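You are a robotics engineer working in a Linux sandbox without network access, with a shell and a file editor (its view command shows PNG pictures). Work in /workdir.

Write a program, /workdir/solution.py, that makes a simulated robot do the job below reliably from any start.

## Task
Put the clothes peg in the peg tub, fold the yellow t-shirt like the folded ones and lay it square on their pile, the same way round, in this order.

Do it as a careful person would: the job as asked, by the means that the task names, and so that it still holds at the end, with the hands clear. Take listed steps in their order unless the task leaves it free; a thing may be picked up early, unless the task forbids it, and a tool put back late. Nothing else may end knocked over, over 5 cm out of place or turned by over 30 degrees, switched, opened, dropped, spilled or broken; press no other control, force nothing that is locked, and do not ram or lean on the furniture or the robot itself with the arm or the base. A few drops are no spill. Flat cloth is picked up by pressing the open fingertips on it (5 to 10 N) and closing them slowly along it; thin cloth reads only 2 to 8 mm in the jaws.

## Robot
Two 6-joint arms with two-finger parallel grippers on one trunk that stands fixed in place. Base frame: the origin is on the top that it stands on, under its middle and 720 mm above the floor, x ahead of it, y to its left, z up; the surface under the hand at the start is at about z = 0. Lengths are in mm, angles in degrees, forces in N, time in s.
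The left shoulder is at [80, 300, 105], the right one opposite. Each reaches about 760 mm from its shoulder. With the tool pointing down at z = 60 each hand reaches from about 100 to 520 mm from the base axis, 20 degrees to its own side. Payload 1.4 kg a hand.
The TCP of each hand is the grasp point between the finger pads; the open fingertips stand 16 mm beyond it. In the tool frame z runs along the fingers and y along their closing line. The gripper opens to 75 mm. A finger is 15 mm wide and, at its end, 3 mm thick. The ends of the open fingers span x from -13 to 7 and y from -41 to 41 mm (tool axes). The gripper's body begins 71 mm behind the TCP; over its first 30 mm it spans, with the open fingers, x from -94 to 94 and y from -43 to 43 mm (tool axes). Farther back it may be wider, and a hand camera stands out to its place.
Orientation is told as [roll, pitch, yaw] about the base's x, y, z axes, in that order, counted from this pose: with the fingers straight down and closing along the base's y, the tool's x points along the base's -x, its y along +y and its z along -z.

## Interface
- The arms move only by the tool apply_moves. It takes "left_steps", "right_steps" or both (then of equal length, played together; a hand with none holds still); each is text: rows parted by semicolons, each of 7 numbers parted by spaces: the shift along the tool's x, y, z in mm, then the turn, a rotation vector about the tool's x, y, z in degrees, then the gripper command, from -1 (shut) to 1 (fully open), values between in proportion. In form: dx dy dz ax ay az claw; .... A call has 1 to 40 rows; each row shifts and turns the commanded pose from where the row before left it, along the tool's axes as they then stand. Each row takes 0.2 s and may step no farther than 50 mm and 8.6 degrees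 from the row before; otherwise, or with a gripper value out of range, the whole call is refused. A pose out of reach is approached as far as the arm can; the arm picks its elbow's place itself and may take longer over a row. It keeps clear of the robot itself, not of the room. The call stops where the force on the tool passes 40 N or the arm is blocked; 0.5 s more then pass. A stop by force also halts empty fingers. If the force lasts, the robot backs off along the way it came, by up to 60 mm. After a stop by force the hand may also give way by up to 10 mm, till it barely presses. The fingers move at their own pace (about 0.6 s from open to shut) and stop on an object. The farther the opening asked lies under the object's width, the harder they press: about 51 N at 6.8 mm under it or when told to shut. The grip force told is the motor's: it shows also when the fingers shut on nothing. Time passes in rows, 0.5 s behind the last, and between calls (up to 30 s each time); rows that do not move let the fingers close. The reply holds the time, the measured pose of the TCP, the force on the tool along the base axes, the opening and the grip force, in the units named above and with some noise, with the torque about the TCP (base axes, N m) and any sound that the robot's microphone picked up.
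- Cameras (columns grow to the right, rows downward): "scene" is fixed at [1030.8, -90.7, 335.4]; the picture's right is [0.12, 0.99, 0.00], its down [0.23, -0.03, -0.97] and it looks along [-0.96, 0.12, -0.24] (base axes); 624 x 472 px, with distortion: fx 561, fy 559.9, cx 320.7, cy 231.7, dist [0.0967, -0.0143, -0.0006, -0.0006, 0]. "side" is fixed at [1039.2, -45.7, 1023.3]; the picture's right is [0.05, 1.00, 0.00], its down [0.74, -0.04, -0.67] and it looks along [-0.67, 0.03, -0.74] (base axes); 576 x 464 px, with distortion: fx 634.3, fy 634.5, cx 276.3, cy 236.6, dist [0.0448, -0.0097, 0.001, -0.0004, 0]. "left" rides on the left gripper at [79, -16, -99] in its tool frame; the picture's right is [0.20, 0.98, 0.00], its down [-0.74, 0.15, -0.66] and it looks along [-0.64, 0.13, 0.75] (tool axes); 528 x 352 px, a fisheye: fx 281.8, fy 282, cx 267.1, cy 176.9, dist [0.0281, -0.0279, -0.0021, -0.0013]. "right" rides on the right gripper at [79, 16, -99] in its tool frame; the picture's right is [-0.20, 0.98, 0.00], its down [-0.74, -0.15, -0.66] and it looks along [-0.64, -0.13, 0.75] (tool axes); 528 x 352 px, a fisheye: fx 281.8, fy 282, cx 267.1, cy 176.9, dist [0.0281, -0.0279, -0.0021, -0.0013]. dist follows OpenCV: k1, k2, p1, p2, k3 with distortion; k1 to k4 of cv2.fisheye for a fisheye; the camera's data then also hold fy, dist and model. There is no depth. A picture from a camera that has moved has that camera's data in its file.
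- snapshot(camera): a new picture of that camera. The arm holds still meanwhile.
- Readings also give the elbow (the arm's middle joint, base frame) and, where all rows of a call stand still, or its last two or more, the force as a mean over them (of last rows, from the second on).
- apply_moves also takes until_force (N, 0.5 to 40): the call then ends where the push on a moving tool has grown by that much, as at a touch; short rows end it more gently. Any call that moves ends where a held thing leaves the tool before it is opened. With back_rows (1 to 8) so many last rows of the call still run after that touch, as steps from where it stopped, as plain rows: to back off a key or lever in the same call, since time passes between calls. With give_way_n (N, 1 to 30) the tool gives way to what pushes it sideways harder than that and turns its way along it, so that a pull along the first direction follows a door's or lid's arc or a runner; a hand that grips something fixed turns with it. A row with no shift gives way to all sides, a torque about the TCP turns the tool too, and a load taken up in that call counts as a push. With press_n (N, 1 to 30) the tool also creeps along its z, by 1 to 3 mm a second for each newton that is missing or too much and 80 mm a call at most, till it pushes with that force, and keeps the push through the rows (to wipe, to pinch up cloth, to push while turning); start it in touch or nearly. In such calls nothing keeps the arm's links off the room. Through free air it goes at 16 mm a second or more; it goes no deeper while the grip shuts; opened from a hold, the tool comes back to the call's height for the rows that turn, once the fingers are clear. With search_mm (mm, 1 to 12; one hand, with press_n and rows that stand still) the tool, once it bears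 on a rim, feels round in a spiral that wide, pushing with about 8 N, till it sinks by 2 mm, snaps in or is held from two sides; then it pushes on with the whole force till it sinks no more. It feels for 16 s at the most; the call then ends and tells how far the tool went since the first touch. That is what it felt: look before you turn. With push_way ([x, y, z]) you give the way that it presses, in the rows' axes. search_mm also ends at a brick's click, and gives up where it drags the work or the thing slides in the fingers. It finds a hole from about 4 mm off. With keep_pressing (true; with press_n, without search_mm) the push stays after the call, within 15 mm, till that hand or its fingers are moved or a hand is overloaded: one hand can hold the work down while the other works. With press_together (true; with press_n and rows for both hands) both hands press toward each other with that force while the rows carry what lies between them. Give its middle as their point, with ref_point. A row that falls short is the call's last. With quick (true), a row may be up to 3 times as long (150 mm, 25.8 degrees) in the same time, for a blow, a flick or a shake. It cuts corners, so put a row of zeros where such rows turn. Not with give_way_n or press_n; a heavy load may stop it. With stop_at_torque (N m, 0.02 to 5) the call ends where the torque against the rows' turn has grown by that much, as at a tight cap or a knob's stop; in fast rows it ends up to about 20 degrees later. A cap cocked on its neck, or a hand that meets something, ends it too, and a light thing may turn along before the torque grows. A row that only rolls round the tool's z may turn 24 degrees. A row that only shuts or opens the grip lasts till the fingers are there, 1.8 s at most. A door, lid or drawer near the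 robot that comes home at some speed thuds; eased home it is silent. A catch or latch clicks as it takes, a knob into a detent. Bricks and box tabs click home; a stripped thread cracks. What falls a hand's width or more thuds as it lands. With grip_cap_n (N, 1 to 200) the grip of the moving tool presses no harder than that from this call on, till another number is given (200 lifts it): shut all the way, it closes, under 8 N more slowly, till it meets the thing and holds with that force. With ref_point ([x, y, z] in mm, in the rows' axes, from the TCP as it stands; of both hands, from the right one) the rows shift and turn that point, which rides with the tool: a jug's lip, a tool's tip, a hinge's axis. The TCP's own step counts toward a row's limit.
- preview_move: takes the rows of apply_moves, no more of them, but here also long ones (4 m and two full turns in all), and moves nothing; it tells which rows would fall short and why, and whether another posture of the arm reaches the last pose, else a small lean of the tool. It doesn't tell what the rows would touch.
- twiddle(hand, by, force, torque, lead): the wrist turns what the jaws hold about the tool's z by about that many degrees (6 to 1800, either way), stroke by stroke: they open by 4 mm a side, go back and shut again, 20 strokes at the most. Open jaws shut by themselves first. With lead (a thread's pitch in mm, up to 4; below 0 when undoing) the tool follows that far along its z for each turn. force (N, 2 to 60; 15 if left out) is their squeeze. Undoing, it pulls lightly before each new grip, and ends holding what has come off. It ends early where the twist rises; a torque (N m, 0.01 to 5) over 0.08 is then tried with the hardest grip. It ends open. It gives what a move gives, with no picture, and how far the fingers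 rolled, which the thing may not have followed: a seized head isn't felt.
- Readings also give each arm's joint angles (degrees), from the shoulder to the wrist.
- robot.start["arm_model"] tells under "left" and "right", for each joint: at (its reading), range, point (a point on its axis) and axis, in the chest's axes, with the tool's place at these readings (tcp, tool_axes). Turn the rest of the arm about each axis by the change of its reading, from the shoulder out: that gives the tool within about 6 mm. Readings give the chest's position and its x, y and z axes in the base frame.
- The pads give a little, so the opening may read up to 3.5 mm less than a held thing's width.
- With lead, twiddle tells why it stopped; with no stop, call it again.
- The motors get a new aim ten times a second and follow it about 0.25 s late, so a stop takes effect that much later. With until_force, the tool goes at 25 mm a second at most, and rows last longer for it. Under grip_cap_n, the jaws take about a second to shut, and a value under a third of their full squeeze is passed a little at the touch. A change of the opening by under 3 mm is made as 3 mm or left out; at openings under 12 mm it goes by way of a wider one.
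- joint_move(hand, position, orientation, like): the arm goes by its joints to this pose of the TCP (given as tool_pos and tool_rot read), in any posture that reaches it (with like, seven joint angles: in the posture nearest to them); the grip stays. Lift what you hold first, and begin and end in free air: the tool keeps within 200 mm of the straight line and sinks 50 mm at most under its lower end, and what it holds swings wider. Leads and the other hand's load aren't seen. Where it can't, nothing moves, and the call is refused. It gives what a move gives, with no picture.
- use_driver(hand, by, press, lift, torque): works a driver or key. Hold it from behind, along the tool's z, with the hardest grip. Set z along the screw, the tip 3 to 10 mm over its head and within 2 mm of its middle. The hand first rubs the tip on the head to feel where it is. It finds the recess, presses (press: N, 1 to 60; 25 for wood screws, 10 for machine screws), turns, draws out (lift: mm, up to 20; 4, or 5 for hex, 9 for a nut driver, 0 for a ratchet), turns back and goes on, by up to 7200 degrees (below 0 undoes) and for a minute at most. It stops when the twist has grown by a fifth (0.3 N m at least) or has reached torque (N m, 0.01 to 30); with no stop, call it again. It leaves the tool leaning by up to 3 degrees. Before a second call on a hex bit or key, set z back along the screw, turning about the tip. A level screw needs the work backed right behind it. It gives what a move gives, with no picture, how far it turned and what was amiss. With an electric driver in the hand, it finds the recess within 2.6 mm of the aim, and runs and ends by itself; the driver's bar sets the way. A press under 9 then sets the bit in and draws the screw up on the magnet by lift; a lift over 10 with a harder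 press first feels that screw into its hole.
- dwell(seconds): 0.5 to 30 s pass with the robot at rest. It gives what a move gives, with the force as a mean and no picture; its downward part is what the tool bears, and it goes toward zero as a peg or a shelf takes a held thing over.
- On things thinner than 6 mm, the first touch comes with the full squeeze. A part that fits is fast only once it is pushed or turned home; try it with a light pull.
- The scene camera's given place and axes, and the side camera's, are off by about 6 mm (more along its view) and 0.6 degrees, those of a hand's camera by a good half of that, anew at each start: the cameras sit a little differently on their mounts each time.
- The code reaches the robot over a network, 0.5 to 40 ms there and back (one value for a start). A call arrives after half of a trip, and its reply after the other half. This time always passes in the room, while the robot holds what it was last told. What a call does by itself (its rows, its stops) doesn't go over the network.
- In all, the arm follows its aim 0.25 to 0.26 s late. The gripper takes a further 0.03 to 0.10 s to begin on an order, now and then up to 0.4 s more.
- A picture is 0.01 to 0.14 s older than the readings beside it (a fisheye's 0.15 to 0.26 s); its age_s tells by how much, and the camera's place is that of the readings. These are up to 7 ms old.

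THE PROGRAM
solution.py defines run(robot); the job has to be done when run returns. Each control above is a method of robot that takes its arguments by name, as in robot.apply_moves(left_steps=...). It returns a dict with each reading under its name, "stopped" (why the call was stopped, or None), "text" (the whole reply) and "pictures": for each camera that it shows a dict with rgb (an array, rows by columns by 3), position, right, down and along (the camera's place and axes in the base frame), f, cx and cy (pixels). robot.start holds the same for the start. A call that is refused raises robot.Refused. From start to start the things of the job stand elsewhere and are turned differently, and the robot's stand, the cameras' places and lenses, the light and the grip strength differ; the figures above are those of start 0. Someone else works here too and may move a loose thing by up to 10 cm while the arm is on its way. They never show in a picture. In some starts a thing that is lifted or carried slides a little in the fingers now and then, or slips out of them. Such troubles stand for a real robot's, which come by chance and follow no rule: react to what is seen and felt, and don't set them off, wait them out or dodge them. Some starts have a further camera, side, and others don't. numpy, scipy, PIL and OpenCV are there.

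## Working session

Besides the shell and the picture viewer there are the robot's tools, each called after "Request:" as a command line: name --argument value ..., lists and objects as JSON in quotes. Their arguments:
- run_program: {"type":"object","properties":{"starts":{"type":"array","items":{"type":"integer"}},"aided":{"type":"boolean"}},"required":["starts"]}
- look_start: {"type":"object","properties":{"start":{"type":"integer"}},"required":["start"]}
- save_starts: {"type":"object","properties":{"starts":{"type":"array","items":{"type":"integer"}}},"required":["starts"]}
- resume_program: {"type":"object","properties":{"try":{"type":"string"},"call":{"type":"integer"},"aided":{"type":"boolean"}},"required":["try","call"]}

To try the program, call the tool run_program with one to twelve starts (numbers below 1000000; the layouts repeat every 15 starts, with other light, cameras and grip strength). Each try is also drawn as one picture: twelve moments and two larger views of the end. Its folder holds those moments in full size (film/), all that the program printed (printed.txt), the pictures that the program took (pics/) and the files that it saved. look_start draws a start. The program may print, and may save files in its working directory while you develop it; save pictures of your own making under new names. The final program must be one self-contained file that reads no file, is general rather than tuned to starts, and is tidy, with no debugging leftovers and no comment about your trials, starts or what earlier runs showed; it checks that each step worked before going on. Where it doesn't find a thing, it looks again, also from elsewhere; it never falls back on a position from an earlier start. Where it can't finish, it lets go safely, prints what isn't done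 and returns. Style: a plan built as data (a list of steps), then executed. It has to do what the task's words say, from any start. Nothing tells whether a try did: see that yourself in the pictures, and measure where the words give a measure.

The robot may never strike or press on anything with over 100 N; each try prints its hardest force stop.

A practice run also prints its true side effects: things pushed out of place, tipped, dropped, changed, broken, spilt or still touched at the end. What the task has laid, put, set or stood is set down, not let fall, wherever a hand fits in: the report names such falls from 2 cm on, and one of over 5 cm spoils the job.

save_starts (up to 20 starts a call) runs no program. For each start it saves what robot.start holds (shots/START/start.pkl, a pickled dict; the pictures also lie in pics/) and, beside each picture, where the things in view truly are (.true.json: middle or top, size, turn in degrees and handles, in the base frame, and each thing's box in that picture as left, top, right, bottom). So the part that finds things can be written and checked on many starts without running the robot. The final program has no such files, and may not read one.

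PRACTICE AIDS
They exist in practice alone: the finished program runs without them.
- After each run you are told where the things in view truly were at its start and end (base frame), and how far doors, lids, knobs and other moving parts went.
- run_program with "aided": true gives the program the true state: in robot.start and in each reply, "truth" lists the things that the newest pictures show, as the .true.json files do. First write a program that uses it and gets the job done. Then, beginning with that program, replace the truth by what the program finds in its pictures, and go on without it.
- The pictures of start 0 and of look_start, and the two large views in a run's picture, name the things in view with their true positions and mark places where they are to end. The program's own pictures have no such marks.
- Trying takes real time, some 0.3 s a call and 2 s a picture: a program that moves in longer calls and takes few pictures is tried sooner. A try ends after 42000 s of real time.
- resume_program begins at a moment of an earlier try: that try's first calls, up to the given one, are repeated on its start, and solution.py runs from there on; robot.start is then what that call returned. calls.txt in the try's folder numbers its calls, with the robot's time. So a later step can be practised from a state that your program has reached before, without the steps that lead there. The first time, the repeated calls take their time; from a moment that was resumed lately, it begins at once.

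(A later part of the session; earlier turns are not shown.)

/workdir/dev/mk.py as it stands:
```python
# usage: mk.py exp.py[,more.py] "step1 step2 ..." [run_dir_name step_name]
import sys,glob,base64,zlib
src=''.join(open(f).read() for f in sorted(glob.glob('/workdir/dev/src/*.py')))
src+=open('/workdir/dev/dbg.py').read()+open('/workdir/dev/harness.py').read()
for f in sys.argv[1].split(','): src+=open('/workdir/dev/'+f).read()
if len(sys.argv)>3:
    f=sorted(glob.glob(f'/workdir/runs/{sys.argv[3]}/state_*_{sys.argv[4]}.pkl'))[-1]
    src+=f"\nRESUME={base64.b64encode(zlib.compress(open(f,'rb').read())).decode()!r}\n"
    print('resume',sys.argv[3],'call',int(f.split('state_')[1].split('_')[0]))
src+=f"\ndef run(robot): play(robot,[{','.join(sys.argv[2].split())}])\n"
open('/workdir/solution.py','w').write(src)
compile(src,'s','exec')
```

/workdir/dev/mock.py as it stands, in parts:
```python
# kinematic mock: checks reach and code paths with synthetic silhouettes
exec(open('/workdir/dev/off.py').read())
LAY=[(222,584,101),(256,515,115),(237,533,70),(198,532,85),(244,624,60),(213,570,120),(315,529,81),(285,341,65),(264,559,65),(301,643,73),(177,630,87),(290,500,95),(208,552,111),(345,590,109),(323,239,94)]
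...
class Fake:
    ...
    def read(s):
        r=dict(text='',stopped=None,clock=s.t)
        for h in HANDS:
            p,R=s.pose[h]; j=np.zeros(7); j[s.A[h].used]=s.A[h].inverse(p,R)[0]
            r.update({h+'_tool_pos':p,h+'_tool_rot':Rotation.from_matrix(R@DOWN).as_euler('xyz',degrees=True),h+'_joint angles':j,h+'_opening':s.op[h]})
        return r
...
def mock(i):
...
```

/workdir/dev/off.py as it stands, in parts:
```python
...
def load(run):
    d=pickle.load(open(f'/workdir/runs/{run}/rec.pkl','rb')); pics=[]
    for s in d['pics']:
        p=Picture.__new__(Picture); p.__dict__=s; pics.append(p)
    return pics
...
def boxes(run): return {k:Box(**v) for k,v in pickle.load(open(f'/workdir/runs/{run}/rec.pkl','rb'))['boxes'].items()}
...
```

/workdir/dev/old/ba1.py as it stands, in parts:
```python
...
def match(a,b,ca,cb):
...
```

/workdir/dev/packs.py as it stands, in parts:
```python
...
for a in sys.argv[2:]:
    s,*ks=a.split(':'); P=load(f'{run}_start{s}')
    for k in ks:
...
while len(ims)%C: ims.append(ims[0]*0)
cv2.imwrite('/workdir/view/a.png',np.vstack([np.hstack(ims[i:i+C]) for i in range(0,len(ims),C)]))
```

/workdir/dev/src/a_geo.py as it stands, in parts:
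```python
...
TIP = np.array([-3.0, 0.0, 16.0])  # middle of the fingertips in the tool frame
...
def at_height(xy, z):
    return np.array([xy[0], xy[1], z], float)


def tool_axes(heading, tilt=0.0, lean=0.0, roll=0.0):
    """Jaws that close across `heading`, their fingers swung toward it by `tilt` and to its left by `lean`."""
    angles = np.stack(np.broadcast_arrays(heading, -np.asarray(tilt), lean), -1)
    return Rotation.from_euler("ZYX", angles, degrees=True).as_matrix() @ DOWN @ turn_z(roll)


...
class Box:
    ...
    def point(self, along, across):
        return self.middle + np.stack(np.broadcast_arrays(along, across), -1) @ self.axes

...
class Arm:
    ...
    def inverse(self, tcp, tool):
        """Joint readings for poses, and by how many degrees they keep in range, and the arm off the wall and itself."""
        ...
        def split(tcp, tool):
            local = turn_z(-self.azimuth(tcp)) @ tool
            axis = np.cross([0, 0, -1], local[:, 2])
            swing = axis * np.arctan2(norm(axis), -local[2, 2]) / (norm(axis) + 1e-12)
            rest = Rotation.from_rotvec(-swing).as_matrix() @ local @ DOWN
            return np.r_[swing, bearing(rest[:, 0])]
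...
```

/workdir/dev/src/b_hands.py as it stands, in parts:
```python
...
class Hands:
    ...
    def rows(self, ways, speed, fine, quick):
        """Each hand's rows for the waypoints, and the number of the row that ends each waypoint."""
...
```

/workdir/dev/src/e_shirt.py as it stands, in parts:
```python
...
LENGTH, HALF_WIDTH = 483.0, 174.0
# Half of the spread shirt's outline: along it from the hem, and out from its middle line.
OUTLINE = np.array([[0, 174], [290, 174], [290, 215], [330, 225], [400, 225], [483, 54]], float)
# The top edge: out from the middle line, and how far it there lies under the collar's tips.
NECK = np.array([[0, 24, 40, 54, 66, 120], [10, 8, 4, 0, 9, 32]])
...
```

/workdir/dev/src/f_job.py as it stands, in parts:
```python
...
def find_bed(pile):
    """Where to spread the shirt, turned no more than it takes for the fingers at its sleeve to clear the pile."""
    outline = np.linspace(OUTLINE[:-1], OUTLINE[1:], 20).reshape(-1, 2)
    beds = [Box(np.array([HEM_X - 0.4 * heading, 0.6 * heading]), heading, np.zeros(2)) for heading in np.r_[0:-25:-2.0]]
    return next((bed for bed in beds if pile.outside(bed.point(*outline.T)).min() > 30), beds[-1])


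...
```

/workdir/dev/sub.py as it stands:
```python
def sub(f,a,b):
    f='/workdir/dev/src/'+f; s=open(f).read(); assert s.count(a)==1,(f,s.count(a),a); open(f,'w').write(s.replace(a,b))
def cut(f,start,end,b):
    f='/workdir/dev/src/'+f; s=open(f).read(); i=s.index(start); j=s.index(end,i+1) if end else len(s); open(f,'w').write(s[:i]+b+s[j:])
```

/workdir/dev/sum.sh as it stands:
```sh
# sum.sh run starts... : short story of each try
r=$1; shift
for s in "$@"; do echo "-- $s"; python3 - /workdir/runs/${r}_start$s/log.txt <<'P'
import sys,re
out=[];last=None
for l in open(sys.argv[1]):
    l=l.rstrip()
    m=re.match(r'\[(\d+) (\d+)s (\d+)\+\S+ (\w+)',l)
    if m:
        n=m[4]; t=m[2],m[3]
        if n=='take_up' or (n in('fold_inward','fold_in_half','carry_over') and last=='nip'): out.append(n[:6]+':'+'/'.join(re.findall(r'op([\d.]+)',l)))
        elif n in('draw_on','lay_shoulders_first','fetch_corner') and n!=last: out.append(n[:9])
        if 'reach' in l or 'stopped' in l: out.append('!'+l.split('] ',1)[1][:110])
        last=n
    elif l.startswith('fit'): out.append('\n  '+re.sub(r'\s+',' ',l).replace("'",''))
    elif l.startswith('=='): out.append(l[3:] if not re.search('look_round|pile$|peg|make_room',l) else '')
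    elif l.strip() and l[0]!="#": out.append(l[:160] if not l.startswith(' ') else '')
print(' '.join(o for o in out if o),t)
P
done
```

```bash
cd /workdir; cat > /tmp/ed.py <<'E'
exec(open('/workdir/dev/sub.py').read())
cut('e_shirt.py',"# Half of the spread","# The top edge","# Where a sleeve is taken hold of: along the shirt from its hem, and out from its middle line.\nSLEEVE = np.array([[250, 180], [290, 215], [330, 228], [370, 228]], float)\n")
sub('f_job.py',"    outline = np.linspace(OUTLINE[:-1], OUTLINE[1:], 20).reshape(-1, 2)\n","")
sub('f_job.py',"bed.point(*outline.T)).min() > 30)","bed.point(*SLEEVE.T)).min() > 38)")
E
python3 /tmp/ed.py; ANG=16 python3 dev/t_mock.py 7 14 2>&1 | cut -c1-150 | grep -v "lay_on_pile left"; python3 - <<'E'
exec(open('/workdir/dev/mock.py').read())
job=mock(14); a=job.hands.arms['right']; a.opening=0; print(a.hand,a.range)
for xy in (11,-171),(20,-171),(30,-171),(40,-165):
    t=tool_axes(130); print(xy,a.inverse(at_height(xy,14)-t@TIP,t))
for s in '048_start142','048_start149': print(boxes(s)['pile'],find_bed(boxes(s)['pile']))
E
```

```text
layout 7 bed [58, -5] -8.0 end 436
 hem? True hem
 hem [11, 1] foot 47
 spread [483.6   0.9] True
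   fold_inward left way2 [354, -43, 91] shift 0 turn 18
   fold_inward left way2 [331, -118, 20] shift 0 turn 22
   fold_inward left way3 [324, -132, 81] shift 0 turn 30
 pack [277, -36]
 along,bend [-27, -20] err 0 gap 72  t 79
 low [373, 182, 86]
layout 14 bed [63, -12] -20.0 end 454
 hem? True hem
 hem [24, 1] foot 41
 spread [483.3   0.9] True
   fold_inward left way2 [339, -97, 81] shift 0 turn 20
   fold_inward left way2 [297, -156, 20] shift 0 turn 20
   fold_inward left way3 [285, -166, 81] shift 0 turn 26
   fold_in_half right way2 [117, -165, 75] shift 0 turn 22
   fold_in_half right way3 [148, -198, 150] shift 10 turn 10
 pack [219, -71]
 along,bend [28, 10] err 0 gap 131  t 77
 low [393, 72, 95]
[ 4.40255506e+01 -1.01795642e-02  1.66300904e+02] [[-148.  173.]
 [ -88.  118.]
 [   2.  175.]
 [ -88.   88.]
 [   2.  178.]
 [-118.  118.]]
(11, -171) (array([115.19713162, -17.58792458, 141.36527547,  56.22264911,
        90.        , -14.80286838]), np.float64(-0.19713162263519735))
(20, -171) (array([112.50915147, -18.52975834, 141.98227791,  56.54748043,
        90.        , -17.49084853]), np.float64(2.490848532272963))
(30, -171) (array([109.39536507, -19.46489674, 142.57943622,  56.88546052,
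        90.        , -20.60463493]), np.float64(3.4490024487623074))
(40, -165) (array([105.60414454, -18.75380472, 142.12674543,  56.62705929,
        90.        , -24.39585546]), np.float64(4.485065528666496))
Box(middle=array([287.64819336, 335.87316895]), heading=-23.051300048828125, size=array([229.76457214, 218.68356323]), top=np.float64(54.0)) Box(middle=array([59., -6.]), heading=np.float64(-10.0), size=array([0., 0.]), top=0.0)
Box(middle=array([322.66625977, 238.56095886]), heading=4.184916019439697, size=array([228.41372681, 207.9805603 ]), top=np.float64(56.0)) Box(middle=array([ 63., -12.]), heading=np.float64(-20.0), size=array([0., 0.]), top=0.0)
```

```bash
cd /workdir; python3 dev/mk.py x1.py "look_round find_the_pile put_peg_in_tub make_room spread_shirt fold_sleeves fold_in_half lay_on_pile look put_tub_back"; python3 -m pyflakes solution.py 2>/dev/null | head
```

```text
(no output)
```

Request:
run_program --starts '[150,151,152,153,154,155,157,159,160,162,163,164]' --aided true

```text
start 150: the program ran to its end; ended at 195 s after 144 calls; force stops 0; side effects: none; picture: runs/049_start150/film.png
truly, at the start (base frame, mm): clothes peg middle [438.0, -93.0, 9.0], turned 17.0 degrees; tub top [285.0, -222.0, 4.0], turned 76.0 degrees; yellow t-shirt middle [300.0, 235.0, 26.0], its own corners (two of the hem, then the upper outer ends) [[351.0, 266.0, 6.0], [332.0, 216.0, 2.0], [285.0, 267.0, 1.0], [324.0, 91.0, 7.0]], the middle of its top edge [266.0, 191.0, 2.0], 21% lying open; peg tub middle [285.0, -222.0, 25.0], turned 76.0 degrees; price sign middle [363.0, -535.0, 48.0], turned 90.0 degrees; coin plate middle [415.0, -535.0, 38.0], turned 90.0 degrees; parts block middle [383.0, -535.0, 24.0], turned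 90.0 degrees; centre rod middle [310.0, -535.0, 70.0], turned 90.0 degrees; chute plate middle [475.0, -535.0, 35.0], turned 90.0 degrees; dosing wheel middle [213.0, -535.0, 21.0], turned 90.0 degrees; folded yellow t-shirt middle [216.0, 572.0, 31.0], turned 102.0 degrees; folded yellow t-shirt middle [222.0, 584.0, 52.0], turned 101.0 degrees; folded yellow t-shirt middle [220.0, 579.0, 10.0], turned 99.0 degrees; coin box middle [392.0, -661.0, 51.0], turned 105.0 degrees; domed lid middle [248.0, -665.0, 24.0], turned 90.0 degrees
truly, at the end (base frame, mm): clothes peg middle [478.0, -297.0, 13.0], turned -1.0 degrees; tub top [480.0, -296.0, 4.0], turned 90.0 degrees; yellow t-shirt middle [287.0, -25.0, 5.0], its own corners (two of the hem, then the upper outer ends) [[73.0, -73.0, 29.0], [82.0, 66.0, 32.0], [427.0, 218.0, 6.0], [430.0, -203.0, 10.0]], the middle of its top edge [504.0, -43.0, 2.0], 83% lying open; peg tub middle [480.0, -296.0, 25.0], turned 90.0 degrees; centre rod middle [310.0, -535.0, 70.0], turned 90.0 degrees; price sign middle [363.0, -535.0, 48.0], turned 90.0 degrees
truly, parts that move: window handle turns from 0 (shut) to 90 (open) degrees: 0 at the start, 0 to 0 on the way, 0 at the end

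start 151: the program ran to its end; ended at 236 s after 190 calls; force stops 0; side effects: none; picture: runs/049_start151/film.png
truly, at the start (base frame, mm): clothes peg middle [396.0, -100.0, 9.0], turned 107.0 degrees; tub top [283.0, -115.0, 4.0], turned -83.0 degrees; yellow t-shirt middle [275.0, 207.0, 26.0], its own corners (two of the hem, then the upper outer ends) [[329.0, 232.0, 6.0], [304.0, 184.0, 2.0], [264.0, 240.0, 1.0], [281.0, 61.0, 7.0]], the middle of its top edge [236.0, 167.0, 2.0], 20% lying open; peg tub middle [283.0, -115.0, 25.0], turned -83.0 degrees; folded yellow t-shirt middle [253.0, 509.0, 31.0], turned 116.0 degrees; folded yellow t-shirt middle [256.0, 515.0, 52.0], turned 115.0 degrees; folded yellow t-shirt middle [255.0, 517.0, 10.0], turned 113.0 degrees; chute plate middle [425.0, -585.0, 35.0], turned 90.0 degrees; coin plate middle [365.0, -585.0, 38.0], turned 90.0 degrees; price sign middle [313.0, -585.0, 48.0], turned 90.0 degrees; parts block middle [333.0, -585.0, 24.0], turned 90.0 degrees; centre rod middle [260.0, -585.0, 70.0], turned 90.0 degrees; dosing wheel middle [163.0, -585.0, 21.0], turned 90.0 degrees; coin box middle [342.0, -711.0, 51.0], turned 105.0 degrees
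truly, at the end (base frame, mm): clothes peg middle [440.0, -347.0, 13.0], turned 1.0 degrees; tub top [435.0, -346.0, 4.0], turned -89.0 degrees; yellow t-shirt middle [234.0, -9.0, 14.0], its own corners (two of the hem, then the upper outer ends) [[353.0, 153.0, 2.0], [254.0, 271.0, 6.0], [225.0, -27.0, 1.0], [271.0, -189.0, 1.0]], the middle of its top edge [261.0, -231.0, 19.0], 36% lying open; peg tub middle [435.0, -346.0, 25.0], turned -89.0 degrees; folded yellow t-shirt middle [256.0, 515.0, 52.0], turned 115.0 degrees; folded yellow t-shirt middle [253.0, 509.0, 31.0], turned 116.0 degrees

start 152: the program ran to its end; ended at 240 s after 190 calls; force stops 0; side effects: none; picture: runs/049_start152/film.png
truly, at the start (base frame, mm): clothes peg middle [441.0, -139.0, 9.0], turned -84.0 degrees; tub top [193.0, -6.0, 4.0], turned 173.0 degrees; yellow t-shirt middle [290.0, 246.0, 26.0], its own corners (two of the hem, then the upper outer ends) [[342.0, 276.0, 6.0], [322.0, 226.0, 2.0], [276.0, 278.0, 1.0], [310.0, 102.0, 7.0]], the middle of its top edge [255.0, 203.0, 2.0], 20% lying open; price sign middle [363.0, -535.0, 48.0], turned 90.0 degrees; coin plate middle [415.0, -535.0, 38.0], turned 90.0 degrees; parts block middle [383.0, -535.0, 24.0], turned 90.0 degrees; chute plate middle [475.0, -535.0, 35.0], turned 90.0 degrees; centre rod middle [310.0, -535.0, 70.0], turned 90.0 degrees; folded yellow t-shirt middle [237.0, 533.0, 52.0], turned 70.0 degrees; folded yellow t-shirt middle [232.0, 532.0, 31.0], turned 71.0 degrees; folded yellow t-shirt middle [239.0, 534.0, 10.0], turned 68.0 degrees; dosing wheel middle [213.0, -535.0, 21.0], turned 90.0 degrees; peg tub middle [193.0, -6.0, 25.0], turned 173.0 degrees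; coin box middle [392.0, -661.0, 51.0], turned 105.0 degrees; domed lid middle [248.0, -665.0, 24.0], turned 90.0 degrees
truly, at the end (base frame, mm): clothes peg middle [197.0, -9.0, 13.0], turned -99.0 degrees; tub top [191.0, -5.0, 4.0], turned 173.0 degrees; yellow t-shirt middle [244.0, 573.0, 67.0], its own corners (two of the hem, then the upper outer ends) [[171.0, 548.0, 67.0], [229.0, 698.0, 25.0], [326.0, 628.0, 14.0], [240.0, 495.0, 79.0]], the middle of its top edge [149.0, 647.0, 62.0], 30% lying open; peg tub middle [191.0, -5.0, 25.0], turned 173.0 degrees
truly, parts that move: window handle turns from 0 (shut) to 90 (open) degrees: 0 at the start, 0 to 0 on the way, 0 at the end

start 153: the program ran to its end; ended at 253 s after 198 calls; force stops 0; side effects: none; picture: runs/049_start153/film.png
truly, at the start (base frame, mm): clothes peg middle [292.0, -249.0, 9.0], turned -141.0 degrees; tub top [304.0, -72.0, 4.0], turned 103.0 degrees; yellow t-shirt middle [313.0, 272.0, 26.0], its own corners (two of the hem, then the upper outer ends) [[365.0, 302.0, 6.0], [345.0, 252.0, 2.0], [300.0, 304.0, 1.0], [333.0, 128.0, 7.0]], the middle of its top edge [278.0, 229.0, 2.0], 20% lying open; price sign middle [363.0, -535.0, 48.0], turned 90.0 degrees; coin plate middle [415.0, -535.0, 38.0], turned 90.0 degrees; parts block middle [383.0, -535.0, 24.0], turned 90.0 degrees; chute plate middle [475.0, -535.0, 35.0], turned 90.0 degrees; centre rod middle [310.0, -535.0, 70.0], turned 90.0 degrees; peg tub middle [304.0, -72.0, 25.0], turned 103.0 degrees; folded yellow t-shirt middle [198.0, 532.0, 52.0], turned 85.0 degrees; folded yellow t-shirt middle [194.0, 530.0, 31.0], turned 86.0 degrees; dosing wheel middle [213.0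, -535.0, 21.0], turned 90.0 degrees; folded yellow t-shirt middle [200.0, 538.0, 10.0], turned 83.0 degrees; coin box middle [392.0, -661.0, 51.0], turned 105.0 degrees; domed lid middle [248.0, -665.0, 24.0], turned 90.0 degrees
truly, at the end (base frame, mm): clothes peg middle [306.0, -69.0, 13.0], turned -167.0 degrees; tub top [306.0, -69.0, 4.0], turned 103.0 degrees; yellow t-shirt middle [231.0, 537.0, 75.0], its own corners (two of the hem, then the upper outer ends) [[146.0, 467.0, 75.0], [142.0, 562.0, 67.0], [219.0, 573.0, 68.0], [267.0, 431.0, 63.0]], the middle of its top edge [119.0, 549.0, 69.0], 29% lying open; peg tub middle [306.0, -69.0, 25.0], turned 103.0 degrees
truly, parts that move: window handle turns from 0 (shut) to 90 (open) degrees: 0 at the start, 0 to 0 on the way, 0 at the end

start 154: the program ran to its end; ended at 235 s after 185 calls; force stops 0; side effects: none; picture: runs/049_start154/film.png
truly, at the start (base frame, mm): clothes peg middle [330.0, -42.0, 9.0], turned 71.0 degrees; tub top [459.0, -180.0, 4.0], turned 176.0 degrees; yellow t-shirt middle [303.0, 218.0, 26.0], its own corners (two of the hem, then the upper outer ends) [[353.0, 251.0, 6.0], [335.0, 200.0, 2.0], [287.0, 249.0, 1.0], [331.0, 75.0, 7.0]], the middle of its top edge [270.0, 173.0, 2.0], 20% lying open; peg tub middle [459.0, -180.0, 25.0], turned 176.0 degrees; price sign middle [363.0, -535.0, 48.0], turned 90.0 degrees; coin plate middle [415.0, -535.0, 38.0], turned 90.0 degrees; parts block middle [383.0, -535.0, 24.0], turned 90.0 degrees; chute plate middle [475.0, -535.0, 35.0], turned 90.0 degrees; centre rod middle [310.0, -535.0, 70.0], turned 90.0 degrees; dosing wheel middle [213.0, -535.0, 21.0], turned 90.0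 degrees; folded yellow t-shirt middle [244.0, 624.0, 52.0], turned 60.0 degrees; folded yellow t-shirt middle [238.0, 619.0, 31.0], turned 61.0 degrees; coin box middle [392.0, -661.0, 51.0], turned 105.0 degrees; folded yellow t-shirt middle [246.0, 622.0, 10.0], turned 58.0 degrees; domed lid middle [248.0, -665.0, 24.0], turned 90.0 degrees
truly, at the end (base frame, mm): clothes peg middle [468.0, -182.0, 13.0], turned -6.0 degrees; tub top [464.0, -180.0, 4.0], turned 176.0 degrees; yellow t-shirt middle [271.0, 559.0, 60.0], its own corners (two of the hem, then the upper outer ends) [[203.0, 515.0, 14.0], [198.0, 629.0, 71.0], [341.0, 664.0, 63.0], [309.0, 496.0, 35.0]], the middle of its top edge [162.0, 649.0, 64.0], 31% lying open; peg tub middle [464.0, -180.0, 25.0], turned 176.0 degrees; coin plate middle [415.0, -535.0, 38.0], turned 90.0 degrees; chute plate middle [475.0, -535.0, 35.0], turned 90.0 degrees; price sign middle [363.0, -535.0, 48.0], turned 90.0 degrees; parts block middle [383.0, -535.0, 24.0], turned 90.0 degrees; centre rod middle [310.0, -535.0, 70.0], turned 90.0 degrees
truly, parts that move: window handle turns from 0 (shut) to 90 (open) degrees: 0 at the start, 0 to 0 on the way, 0 at the end

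start 155: the program ran to its end; ended at 280 s after 217 calls; force stops 0; side effects: none; picture: runs/049_start155/film.png
truly, at the start (base frame, mm): clothes peg middle [381.0, -64.0, 9.0], turned -85.0 degrees; tub top [251.0, -104.0, 4.0], turned -49.0 degrees; yellow t-shirt middle [300.0, 264.0, 26.0], its own corners (two of the hem, then the upper outer ends) [[357.0, 282.0, 6.0], [326.0, 238.0, 2.0], [294.0, 299.0, 1.0], [287.0, 119.0, 7.0]], the middle of its top edge [256.0, 230.0, 2.0], 20% lying open; price sign middle [363.0, -535.0, 48.0], turned 90.0 degrees; coin plate middle [415.0, -535.0, 38.0], turned 90.0 degrees; parts block middle [383.0, -535.0, 24.0], turned 90.0 degrees; centre rod middle [310.0, -535.0, 70.0], turned 90.0 degrees; peg tub middle [251.0, -104.0, 25.0], turned -49.0 degrees; chute plate middle [475.0, -535.0, 35.0], turned 90.0 degrees; dosing wheel middle [213.0, -535.0, 21.0], turned 90.0 degrees; folded yellow t-shirt middle [211.0, 564.0, 31.0], turned 121.0 degrees; folded yellow t-shirt middle [213.0, 570.0, 52.0], turned 120.0 degrees; folded yellow t-shirt middle [213.0, 572.0, 10.0], turned 118.0 degrees; coin box middle [392.0, -661.0, 51.0], turned 105.0 degrees; domed lid middle [248.0, -665.0, 24.0], turned 90.0 degrees
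truly, at the end (base frame, mm): clothes peg middle [262.0, -96.0, 13.0], turned -141.0 degrees; tub top [254.0, -99.0, 4.0], turned -49.0 degrees; yellow t-shirt middle [235.0, 562.0, 73.0], its own corners (two of the hem, then the upper outer ends) [[192.0, 459.0, 75.0], [139.0, 563.0, 80.0], [182.0, 645.0, 72.0], [297.0, 479.0, 39.0]], the middle of its top edge [142.0, 494.0, 65.0], 28% lying open; peg tub middle [254.0, -99.0, 25.0], turned -49.0 degrees; centre rod middle [310.0, -535.0, 70.0], turned 90.0 degrees; dosing wheel middle [213.0, -535.0, 21.0], turned 90.0 degrees; price sign middle [363.0, -535.0, 48.0], turned 90.0 degrees; coin plate middle [415.0, -535.0, 38.0], turned 90.0 degrees; parts block middle [383.0, -535.0, 24.0], turned 90.0 degrees
truly, parts that move: window handle turns from 0 (shut) to 90 (open) degrees: 0 at the start, 0 to 0 on the way, 0 at the end

start 157: the program ran to its end; ended at 228 s after 182 calls; force stops 0; side effects: none; picture: runs/049_start157/film.png
truly, at the start (base frame, mm): clothes peg middle [348.0, -465.0, 9.0], turned -73.0 degrees; tub top [266.0, -316.0, 4.0], turned 75.0 degrees; yellow t-shirt middle [206.0, -28.0, 26.0], its own corners (two of the hem, then the upper outer ends) [[264.0, -13.0, 6.0], [231.0, -56.0, 2.0], [201.0, 6.0, 1.0], [188.0, -173.0, 7.0]], the middle of its top edge [161.0, -61.0, 2.0], 20% lying open; folded yellow t-shirt middle [285.0, 341.0, 52.0], turned 65.0 degrees; folded yellow t-shirt middle [280.0, 337.0, 31.0], turned 66.0 degrees; folded yellow t-shirt middle [287.0, 339.0, 10.0], turned 64.0 degrees; centre rod middle [260.0, -785.0, 70.0], turned 90.0 degrees; dosing wheel middle [163.0, -785.0, 21.0], turned 90.0 degrees; price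 sign middle [313.0, -785.0, 48.0], turned 90.0 degrees; parts block middle [333.0, -785.0, 24.0], turned 90.0 degrees; coin plate middle [365.0, -785.0, 38.0], turned 90.0 degrees; chute plate middle [425.0, -785.0, 35.0], turned 90.0 degrees; domed lid middle [198.0, -915.0, 24.0], turned 90.0 degrees; peg tub middle [266.0, -316.0, 25.0], turned 75.0 degrees; coin box middle [342.0, -911.0, 51.0], turned 105.0 degrees
truly, at the end (base frame, mm): clothes peg middle [264.0, -315.0, 13.0], turned -19.0 degrees; tub top [265.0, -318.0, 4.0], turned 75.0 degrees; yellow t-shirt middle [291.0, 340.0, 73.0], its own corners (two of the hem, then the upper outer ends) [[182.0, 276.0, 60.0], [236.0, 416.0, 70.0], [321.0, 365.0, 67.0], [226.0, 177.0, 2.0]], the middle of its top edge [206.0, 404.0, 64.0], 30% lying open; peg tub middle [265.0, -318.0, 25.0], turned 75.0 degrees; folded yellow t-shirt middle [286.0, 345.0, 52.0], turned 65.0 degrees; folded yellow t-shirt middle [280.0, 337.0, 31.0], turned 66.0 degrees; folded yellow t-shirt middle [287.0, 339.0, 10.0], turned 64.0 degrees
truly, parts that move: window handle turns from 0 (shut) to 90 (open) degrees: 0 at the start, 0 to 0 on the way, 0 at the end

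start 159: the program ran to its end; ended at 200 s after 152 calls; force stops 1, the hardest at 43 N; side effects: st tee is still touched; picture: runs/049_start159/film.png
truly, at the start (base frame, mm): clothes peg middle [426.0, -77.0, 9.0], turned 175.0 degrees; tub top [290.0, -122.0, 4.0], turned 69.0 degrees; yellow t-shirt middle [203.0, 168.0, 26.0], its own corners (two of the hem, then the upper outer ends) [[249.0, 207.0, 6.0], [238.0, 154.0, 2.0], [184.0, 197.0, 1.0], [248.0, 29.0, 7.0]], the middle of its top edge [176.0, 120.0, 2.0], 20% lying open; peg tub middle [290.0, -122.0, 25.0], turned 69.0 degrees; price sign middle [363.0, -535.0, 48.0], turned 90.0 degrees; coin plate middle [415.0, -535.0, 38.0], turned 90.0 degrees; parts block middle [383.0, -535.0, 24.0], turned 90.0 degrees; chute plate middle [475.0, -535.0, 35.0], turned 90.0 degrees; centre rod middle [310.0, -535.0, 70.0], turned 90.0 degrees; dosing wheel middle [213.0, -535.0, 21.0], turned 90.0 degrees; folded yellow t-shirt middle [295.0, 644.0, 31.0], turned 75.0 degrees; folded yellow t-shirt middle [301.0, 643.0, 52.0], turned 73.0 degrees; folded yellow t-shirt middle [302.0, 647.0, 10.0], turned 72.0 degrees; coin box middle [392.0, -661.0, 51.0], turned 105.0 degrees; domed lid middle [248.0, -665.0, 24.0], turned 90.0 degrees
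truly, at the end (base frame, mm): clothes peg middle [480.0, -297.0, 13.0], turned -95.0 degrees; tub top [479.0, -297.0, 4.0], turned 85.0 degrees; yellow t-shirt middle [286.0, 6.0, 14.0], its own corners (two of the hem, then the upper outer ends) [[179.0, -48.0, 4.0], [194.0, 58.0, 3.0], [281.0, 73.0, 3.0], [303.0, -85.0, 11.0]], the middle of its top edge [172.0, 16.0, 4.0], 28% lying open; centre rod middle [310.0, -535.0, 70.0], turned 90.0 degrees; price sign middle [363.0, -535.0, 48.0], turned 90.0 degrees; dosing wheel middle [213.0, -535.0, 21.0], turned 90.0 degrees; coin plate middle [415.0, -535.0, 38.0], turned 90.0 degrees; parts block middle [383.0, -535.0, 24.0], turned 90.0 degrees; chute plate middle [475.0, -535.0, 35.0], turned 90.0 degrees; domed lid middle [248.0, -665.0, 24.0], turned 90.0 degrees; coin box middle [392.0, -661.0, 51.0], turned 105.0 degrees; peg tub middle [479.0, -297.0, 25.0], turned 85.0 degrees
truly, parts that move: window handle turns from 0 (shut) to 90 (open) degrees: 0 at the start, 0 to 0 on the way, 0 at the end

start 160: the program ran to its end; ended at 172 s after 138 calls; force stops 1, the hardest at 40 N; side effects: none; picture: runs/049_start160/film.png
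truly, at the start (base frame, mm): clothes peg middle [374.0, -14.0, 9.0], turned 114.0 degrees; tub top [228.0, -201.0, 4.0], turned 34.0 degrees; yellow t-shirt middle [216.0, 217.0, 26.0], its own corners (two of the hem, then the upper outer ends) [[264.0, 251.0, 6.0], [249.0, 200.0, 2.0], [199.0, 247.0, 1.0], [250.0, 75.0, 7.0]], the middle of its top edge [185.0, 170.0, 2.0], 20% lying open; peg tub middle [228.0, -201.0, 25.0], turned 34.0 degrees; chute plate middle [375.0, -535.0, 35.0], turned 90.0 degrees; coin plate middle [315.0, -535.0, 38.0], turned 90.0 degrees; parts block middle [283.0, -535.0, 24.0], turned 90.0 degrees; price sign middle [263.0, -535.0, 48.0], turned 90.0 degrees; centre rod middle [210.0, -535.0, 70.0], turned 90.0 degrees; dosing wheel middle [113.0, -535.0, 21.0], turned 90.0 degrees; coin box middle [292.0, -661.0, 51.0], turned 105.0 degrees; folded yellow t-shirt middle [173.0, 626.0, 31.0], turned 88.0 degrees; folded yellow t-shirt middle [177.0, 630.0, 52.0], turned 87.0 degrees; folded yellow t-shirt middle [179.0, 634.0, 10.0], turned 86.0 degrees
truly, at the end (base frame, mm): clothes peg middle [371.0, -304.0, 13.0], turned 1.0 degrees; tub top [371.0, -304.0, 4.0], turned 2.0 degrees; yellow t-shirt middle [304.0, 6.0, 0.0], its own corners (two of the hem, then the upper outer ends) [[77.0, -56.0, 10.0], [71.0, 52.0, 24.0], [414.0, 254.0, 9.0], [440.0, -234.0, 12.0]], the middle of its top edge [455.0, 10.0, -76.0], 72% lying open; peg tub middle [371.0, -304.0, 25.0], turned 2.0 degrees; price sign middle [263.0, -535.0, 48.0], turned 90.0 degrees; coin plate middle [315.0, -535.0, 38.0], turned 90.0 degrees
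Trying again: a move was cut short (stopped in row 5 (right hand): the force on the tool passed its limit at 40 N (the readings are from after the stop); the commanded pose is now the measured one).

start 162: the program ran to its end; ended at 243 s after 191 calls; force stops 0; side effects: none; picture: runs/049_start162/film.png
truly, at the start (base frame, mm): clothes peg middle [420.0, -144.0, 9.0], turned -140.0 degrees; tub top [239.0, -137.0, 4.0], turned 77.0 degrees; yellow t-shirt middle [257.0, 174.0, 26.0], its own corners (two of the hem, then the upper outer ends) [[303.0, 212.0, 6.0], [292.0, 160.0, 2.0], [238.0, 203.0, 1.0], [302.0, 35.0, 7.0]], the middle of its top edge [230.0, 126.0, 2.0], 20% lying open; peg tub middle [239.0, -137.0, 25.0], turned 77.0 degrees; price sign middle [363.0, -535.0, 48.0], turned 90.0 degrees; coin plate middle [415.0, -535.0, 38.0], turned 90.0 degrees; parts block middle [383.0, -535.0, 24.0], turned 90.0 degrees; centre rod middle [310.0, -535.0, 70.0], turned 90.0 degrees; chute plate middle [475.0, -535.0, 35.0], turned 90.0 degrees; dosing wheel middle [213.0, -535.0, 21.0], turned 90.0 degrees; folded yellow t-shirt middle [204.0, 546.0, 31.0], turned 112.0 degrees; folded yellow t-shirt middle [208.0, 552.0, 52.0], turned 111.0 degrees; folded yellow t-shirt middle [207.0, 551.0, 10.0], turned 109.0 degrees; coin box middle [392.0, -661.0, 51.0], turned 105.0 degrees; domed lid middle [248.0, -665.0, 24.0], turned 90.0 degrees
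truly, at the end (base frame, mm): clothes peg middle [249.0, -134.0, 13.0], turned -104.0 degrees; tub top [244.0, -132.0, 4.0], turned 76.0 degrees; yellow t-shirt middle [237.0, 504.0, 56.0], its own corners (two of the hem, then the upper outer ends) [[259.0, 330.0, 13.0], [204.0, 398.0, 45.0], [190.0, 678.0, 35.0], [281.0, 438.0, 24.0]], the middle of its top edge [121.0, 499.0, 64.0], 36% lying open; peg tub middle [244.0, -132.0, 25.0], turned 76.0 degrees; dosing wheel middle [213.0, -535.0, 21.0], turned 90.0 degrees
truly, parts that move: window handle turns from 0 (shut) to 90 (open) degrees: 0 at the start, 0 to 0 on the way, 0 at the end

start 163: the program ran to its end; ended at 59 s after 53 calls; force stops 0; side effects: none; picture: runs/049_start163/film.png
truly, at the start (base frame, mm): clothes peg middle [417.0, -224.0, 9.0], turned -88.0 degrees; tub top [357.0, -58.0, 4.0], turned 11.0 degrees; yellow t-shirt middle [217.0, 256.0, 26.0], its own corners (two of the hem, then the upper outer ends) [[265.0, 293.0, 6.0], [251.0, 241.0, 2.0], [199.0, 286.0, 1.0], [257.0, 116.0, 7.0]], the middle of its top edge [189.0, 209.0, 2.0], 20% lying open; price sign middle [363.0, -535.0, 48.0], turned 90.0 degrees; coin plate middle [415.0, -535.0, 38.0], turned 90.0 degrees; parts block middle [383.0, -535.0, 24.0], turned 90.0 degrees; centre rod middle [310.0, -535.0, 70.0], turned 90.0 degrees; peg tub middle [357.0, -58.0, 25.0], turned 11.0 degrees; chute plate middle [475.0, -535.0, 35.0], turned 90.0 degrees; folded yellow t-shirt middle [341.0, 583.0, 31.0], turned 110.0 degrees; folded yellow t-shirt middle [345.0, 590.0, 52.0], turned 109.0 degrees; folded yellow t-shirt middle [343.0, 588.0, 10.0], turned 108.0 degrees; dosing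 wheel middle [213.0, -535.0, 21.0], turned 90.0 degrees; coin box middle [392.0, -661.0, 51.0], turned 105.0 degrees
truly, at the end (base frame, mm): clothes peg middle [359.0, -60.0, 13.0], turned -171.0 degrees; tub top [357.0, -58.0, 4.0], turned 11.0 degrees; yellow t-shirt middle [217.0, 256.0, 26.0], its own corners (two of the hem, then the upper outer ends) [[265.0, 293.0, 6.0], [251.0, 241.0, 2.0], [199.0, 286.0, 1.0], [257.0, 116.0, 7.0]], the middle of its top edge [189.0, 209.0, 2.0], 20% lying open; peg tub middle [357.0, -58.0, 25.0], turned 11.0 degrees
truly, parts that move: window handle turns from 0 (shut) to 90 (open) degrees: 0 at the start, 0 to 0 on the way, 0 at the end

start 164: the program ran to its end; ended at 205 s after 160 calls; force stops 0; side effects: none; picture: runs/049_start164/film.png
truly, at the start (base frame, mm): clothes peg middle [390.0, -262.0, 9.0], turned -143.0 degrees; tub top [250.0, -352.0, 4.0], turned -83.0 degrees; yellow t-shirt middle [203.0, -73.0, 26.0], its own corners (two of the hem, then the upper outer ends) [[261.0, -60.0, 6.0], [227.0, -102.0, 2.0], [199.0, -39.0, 1.0], [180.0, -218.0, 7.0]], the middle of its top edge [157.0, -105.0, 2.0], 20% lying open; folded yellow t-shirt middle [323.0, 239.0, 52.0], turned 94.0 degrees; folded yellow t-shirt middle [316.0, 229.0, 31.0], turned 96.0 degrees; folded yellow t-shirt middle [320.0, 238.0, 10.0], turned 93.0 degrees; peg tub middle [250.0, -352.0, 25.0], turned -83.0 degrees
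truly, at the end (base frame, mm): clothes peg middle [439.0, -540.0, 13.0], turned -178.0 degrees; tub top [437.0, -543.0, 4.0], turned -89.0 degrees; yellow t-shirt middle [261.0, -56.0, 6.0], its own corners (two of the hem, then the upper outer ends) [[155.0, -205.0, 10.0], [164.0, 89.0, 22.0], [419.0, 137.0, 1.0], [273.0, -312.0, 7.0]], the middle of its top edge [460.0, -105.0, 2.0], 76% lying open; folded yellow t-shirt middle [323.0, 239.0, 52.0], turned 94.0 degrees; folded yellow t-shirt middle [316.0, 229.0, 31.0], turned 96.0 degrees; folded yellow t-shirt middle [320.0, 238.0, 10.0], turned 93.0 degrees; peg tub middle [437.0, -543.0, 25.0], turned -89.0 degrees
Trying again: a move was cut short (stopped in row 3 (right hand): the held thing left the tool; the commanded pose is now the measured one).
Trying again: a move was cut short (out of reach).
```

```bash
cd /workdir; bash dev/sum.sh 049 150 151 152 153 154 155 157 159 160 162 163 164 | cut -c1-560
```

```text
-- 150
spread_shirt 
  fit None face 1 hem None take_u:2.5 take_u:2.1 span 513 draw_on 
  fit ends face 1 hem ([434,91], -174, 308) take_u:3.8/2.9 span 310 draw_on neck 5.0deg 423 sd1.5 0 w [-182,280] foot -10 
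  fit hem face 1 hem None take_u:2.3/3.4 span 498 draw_on 
  fit ends face 1 hem ([521,18], -171, 336) take_u:2.1/2.3 span 309 draw_on neck -5.8deg 466 sd1.1 0 w [-240,222] foot 4 
  fit hem face 1 hem None FAILED Traceback (most recent call last): SystemError: enough ('1735', '195')
-- 151
spread_shirt 
  fit None face 1 hem None take_u:2.2 take_u:3.8 span 504 draw_on 
  fit ends face -1 hem None take_u:2.5/1.8 span 581 draw_on 
  fit ends face 1 hem None take_u:2.2/2.2 span 328 span 312 draw_on 
  fit hem face -1 hem ([450,-33], 167, 339) take_u:3.0 fetch_cor take_u:3.5 take_u:2.5 span 429 take_u:2.5 span 522 draw_on 
  fit ends face 1 hem None FAILED Traceback (most recent call last): SystemError: enough ('2450', '236')
-- 152
spread_shirt 
  fit None face 1 hem None take_u:1.8 take_u:2.8 span 547 draw_on 
  fit ends face 1 hem ([332,207], -154, 286) take_u:3.0/2.5 span 324 draw_on neck 1.5deg 459 sd1.4 1 w [-214,222] foot 10 fold_sleeves neck 1.5deg 481 sd1.7 1 w [-216,216] foot 12 fold_i:3.5 neck 1.8deg 481 sd1.6 1 w [-217,113] foot 13 fold_i:3.0 fold_in_half neck 1.2deg 477 sd1.2 1 w [-99,116] foot 20 fold_i:4.2/3.0 variant 55 pack [282,2] 0 [220,219] out [-24,13] badge [19,-9] top 51.0 look corners [[-135,-51],[64,-89],[100,132],[-69,174]] top 113.0 put_tub_back ('2277', '240')
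-- 153
spread_shirt 
  fit None face 1 hem None take_u:2.2 take_u:2.9 span 558 draw_on 
  fit ends face 1 hem None take_u:2.2/2.2 span 534 draw_on 
  fit ends face 1 hem ([486,18], 177, 340) take_u:2.4/2.2 span 331 draw_on neck -2.0deg 487 sd1.2 1 w [-214,208] foot -8 fold_sleeves neck -1.8deg 482 sd1.1 1 w [-214,207] foot -9 fold_i:3.6 neck -13.8deg 476 sd3.7 0 w [-214,109] foot -1 fold_i:3.8 fold_in_half neck -3.2deg 474 sd12.3 0 w [-101,108] foot -2 fold_i:3.8/4.1 variant 140 pack [275,-7] -1 [239,216] out [-30,4] badge [41,-2] top 46.0 look corners [[-68,134],[-69,-111],[142,-80],[111,116]] top 107.0 put_tub_back ('2481', '253')
-- 154
spread_shirt 
  fit None face 1 hem None take_u:2.9 take_u:2.9 span 490 draw_on 
  fit ends face -1 hem ([406,108], -170, 337) take_u:2.3/2.0 span 336 draw_on neck 3.8deg 461 sd1.1 1 w [-226,251] foot -11 fold_sleeves neck 3.5deg 483 sd1.3 1 w [-224,252] foot -10 fold_i:2.9 neck 3.5deg 482 sd1.3 1 w [-222,115] foot -9 fold_i:3.5 fold_in_half neck 3.8deg 478 sd2.2 1 w [-123,111] foot 1 fold_i:3.2/3.8 variant 55 pack [285,18] 4 [224,233] out [-18,5] badge [23,-10] top 47.0 look corners [[-36,-163],[139,-142],[71,95],[-87,97]] top 102.0 put_tub_back ('2253', '235')
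-- 155
spread_shirt 
  fit None face 1 hem None take_u:2.7 take_u:2.0 span 538 draw_on 
  fit ends face -1 hem ([426,89], -169, 345) take_u:2.7/2.7 span 340 draw_on !draw_on left hand out of reach, approached as far as the arm can: row 1 (row 1: the arm would meet the robot's neck 2.8deg 434 sd1.9 0 w [-248,222] foot -14 
  fit hem face 1 hem None take_u:2.7/2.7 span 490 draw_on 
  fit ends face 1 hem ([485,2], 175, 337) take_u:2.3/2.3 span 323 draw_on neck -1.0deg 477 sd1.1 1 w [-259,210] foot 3 fold_sleeves neck -1.0deg 484 sd1.0 1 w [-259,210] foot 2 fold_i:2.0 neck -1.0deg 480 sd1.0 1 w [-259,112] foot 12 fold_i:3.1 fold_in_half neck -1.5deg 477 sd0.8 1 w [-100,110] foot 19 fold_i:2.7/2.7 variant 140 pack [282,-9] 0 [225,223] out [-13,4] badge [22,-11] top 39.0 look corners [[-91,85],[-94,-126],[117,-116],[109,101]] top 98.0 put_tub_back ('2646', '280')
-- 157
spread_shirt 
  fit None face 1 hem None take_u:3.4 take_u:3.8 span 535 draw_on 
  fit ends face 1 hem ([395,-83], -174, 344) take_u:1.8/1.8 span 332 draw_on neck -2.0deg 472 sd2.4 1 w [-237,273] foot 40 fold_sleeves neck -2.0deg 483 sd2.4 1 w [-236,271] foot 41 fold_i:2.2 neck -1.8deg 478 sd2.4 1 w [-238,114] foot 43 fold_i:3.0 fold_in_half neck -1.8deg 481 sd2.0 1 w [-122,112] foot 51 fold_i:3.6/3.2 variant 140 pack [269,-63] -13 [197,243] out [-30,23] badge [15,21] top 45.0 look corners [[-72,-119],[22,-173],[80,119],[-105,124]] top 101.0 put_tub_back ('2032', '228')
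-- 159
spread_shirt 
  fit None face 1 hem None take_u:2.9 take_u:2.7 span 529 draw_on 
  fit ends face -1 hem ([443,63], -168, 345) take_u:2.2/1.8 span 335 draw_on neck -1.2deg 486 sd1.1 1 w [-212,268] foot -10 fold_sleeves neck -1.2deg 482 sd1.2 1 w [-211,268] foot -11 fold_i:3.0 neck -1.0deg 482 sd1.2 1 w [-213,102] foot -9 fold_i:3.5 fold_in_half neck -1.0deg 477 sd1.3 1 w [-112,99] foot -1 fold_i:3.0/2.9 variant 140 pack [281,-7] -1 [233,212] out [-12,3] badge [26,-1] top 38.0 !nip stopped in row 7 (left hand): the force on the tool passed its limit at 43 N (the readings are from after  FAILED     self.go(**ways((z + 2, None, dict(pres
-- 160
spread_shirt 
  fit None face 1 hem None take_u:2.7 take_u:2.3 span 518 draw_on 
  fit ends face -1 hem ([335,78], -170, 341) take_u:3.1/4.3 span 342 draw_on !draw_on right hand out of reach, approached as far as the arm can: row 1 (row 1: the arm would meet the robot' neck 6.5deg 356 sd3.7 0 w [-185,155] foot 41 
  fit hem face 1 hem ([324,-15], -180, 338) take_u:2.3/2.7 span 354 span 350 draw_on !draw_on right hand out of reach, approached as far as the arm can: row 1 (row 1: the arm would meet the robot' neck -6.8deg 411 sd5.3 0 w [-251,255] foot -7 
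  fit hem face 1 hem None !nip stopped in row 5 (right hand): the force on the tool passed its limit at 40 N (the readings are from after RECOVER a move was cut short (stopped in row 5 (right hand): the force on the tool passed its limit at 40 N (the readings are from after the stop); the commande 
  fit None face 1 hem None FAILED Traceback (most recent call last): SystemError: enough ('1645', '172')
-- 162
spread_shirt 
  fit None face 1 hem None take_u:3.1 take_u:2.3 span 546 draw_on 
  fit ends face -1 hem ([472,28], -175, 329) take_u:2.5/1.9 span 334 draw_on !draw_on right hand out of reach, approached as far as the arm can: row 1 (row 1: the arm would meet the robot' neck 1.2deg 480 sd1.0 1 w [-216,243] foot 0 fold_sleeves neck 1.0deg 482 sd1.1 1 w [-214,244] foot 0 fold_i:3.1 neck 1.2deg 483 sd1.2 1 w [-216,107] foot 3 fold_i:3.8 fold_in_half neck 0.5deg 476 sd1.1 1 w [-132,107] foot 14 fold_i:1.9 neck 0.5deg 483 sd1.1 1 w [-116,107] foot 13 fold_i:3.4/2.1 variant 55 pack [277,12] 2 [231,254] out [-36,20] badge [29,-14] top 49.0 l
-- 163
FAILED Traceback (most recent call last): <run_path>.Trouble: the clothes peg isn't in the tub ('128', '59')
-- 164
spread_shirt 
  fit None face 1 hem None take_u:2.6 take_u:4.2 span 536 draw_on 
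  fit ends face -1 hem ([397,-169], -180, 318) take_u:1.4/1.6 !stretch stopped in row 3 (right hand): the held thing left the tool; the commanded pose is now the measured on RECOVER a move was cut short (stopped in row 3 (right hand): the held thing left the tool; the commanded pose is now the measured one) 
  fit None face -1 hem None take_u:3.0 take_u:2.2 span 516 draw_on 
  fit ends face -1 hem ([369,-212], 168, 348) take_u:2.9/1.0 span 336 draw_on !draw_on right hand out of reach, approached as far as the arm can: row 1 (row 1: the arm would meet the robot' RECOVER a move was cut short (out of reach) 
  fit None face 1 hem None FAILED Traceback (most recent call last): SystemError: enough ('2225', '205')
```

```bash
cd /workdir; cat > dev/pk.py <<'E'
# pk.py run starts... : per start the low view and top view of the pack, and the top and low view on the pile
exec(open('/workdir/dev/off.py').read())
run=sys.argv[1]; rows=[]; S=float(os.environ.get('S',0.66))
for s in sys.argv[2:]:
    P=load(f'{run}_start{s}'); L=open(f'/workdir/runs/{run}_start{s}/log.txt').read().split('\n'); calls=[]; step=None
    for l in L:
        if l.startswith('=='): step=l[3:]
        m=re.match(r'\[(\d+) .*?\] view \|(\w).*op([\d.]+)',l)
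        if m and float(m[3])<20 and step in('lay_on_pile','look'): calls.append(int(m[1])+1)
    ims=[cv2.resize(p.rgb[...,::-1],None,fx=S,fy=S,interpolation=cv2.INTER_AREA).copy() for p in P if p.call in calls][-4:]
    while len(ims)<4: ims.append(ims[0]*0)
    cv2.putText(ims[0],s,(5,18),0,.6,(255,255,255),2); rows.append(np.hstack(ims))
cv2.imwrite('/workdir/view/a.png',np.vstack(rows))
E
python3 dev/pk.py 049 152 153 154 155 157 159 162
```

```text
(no output)
```

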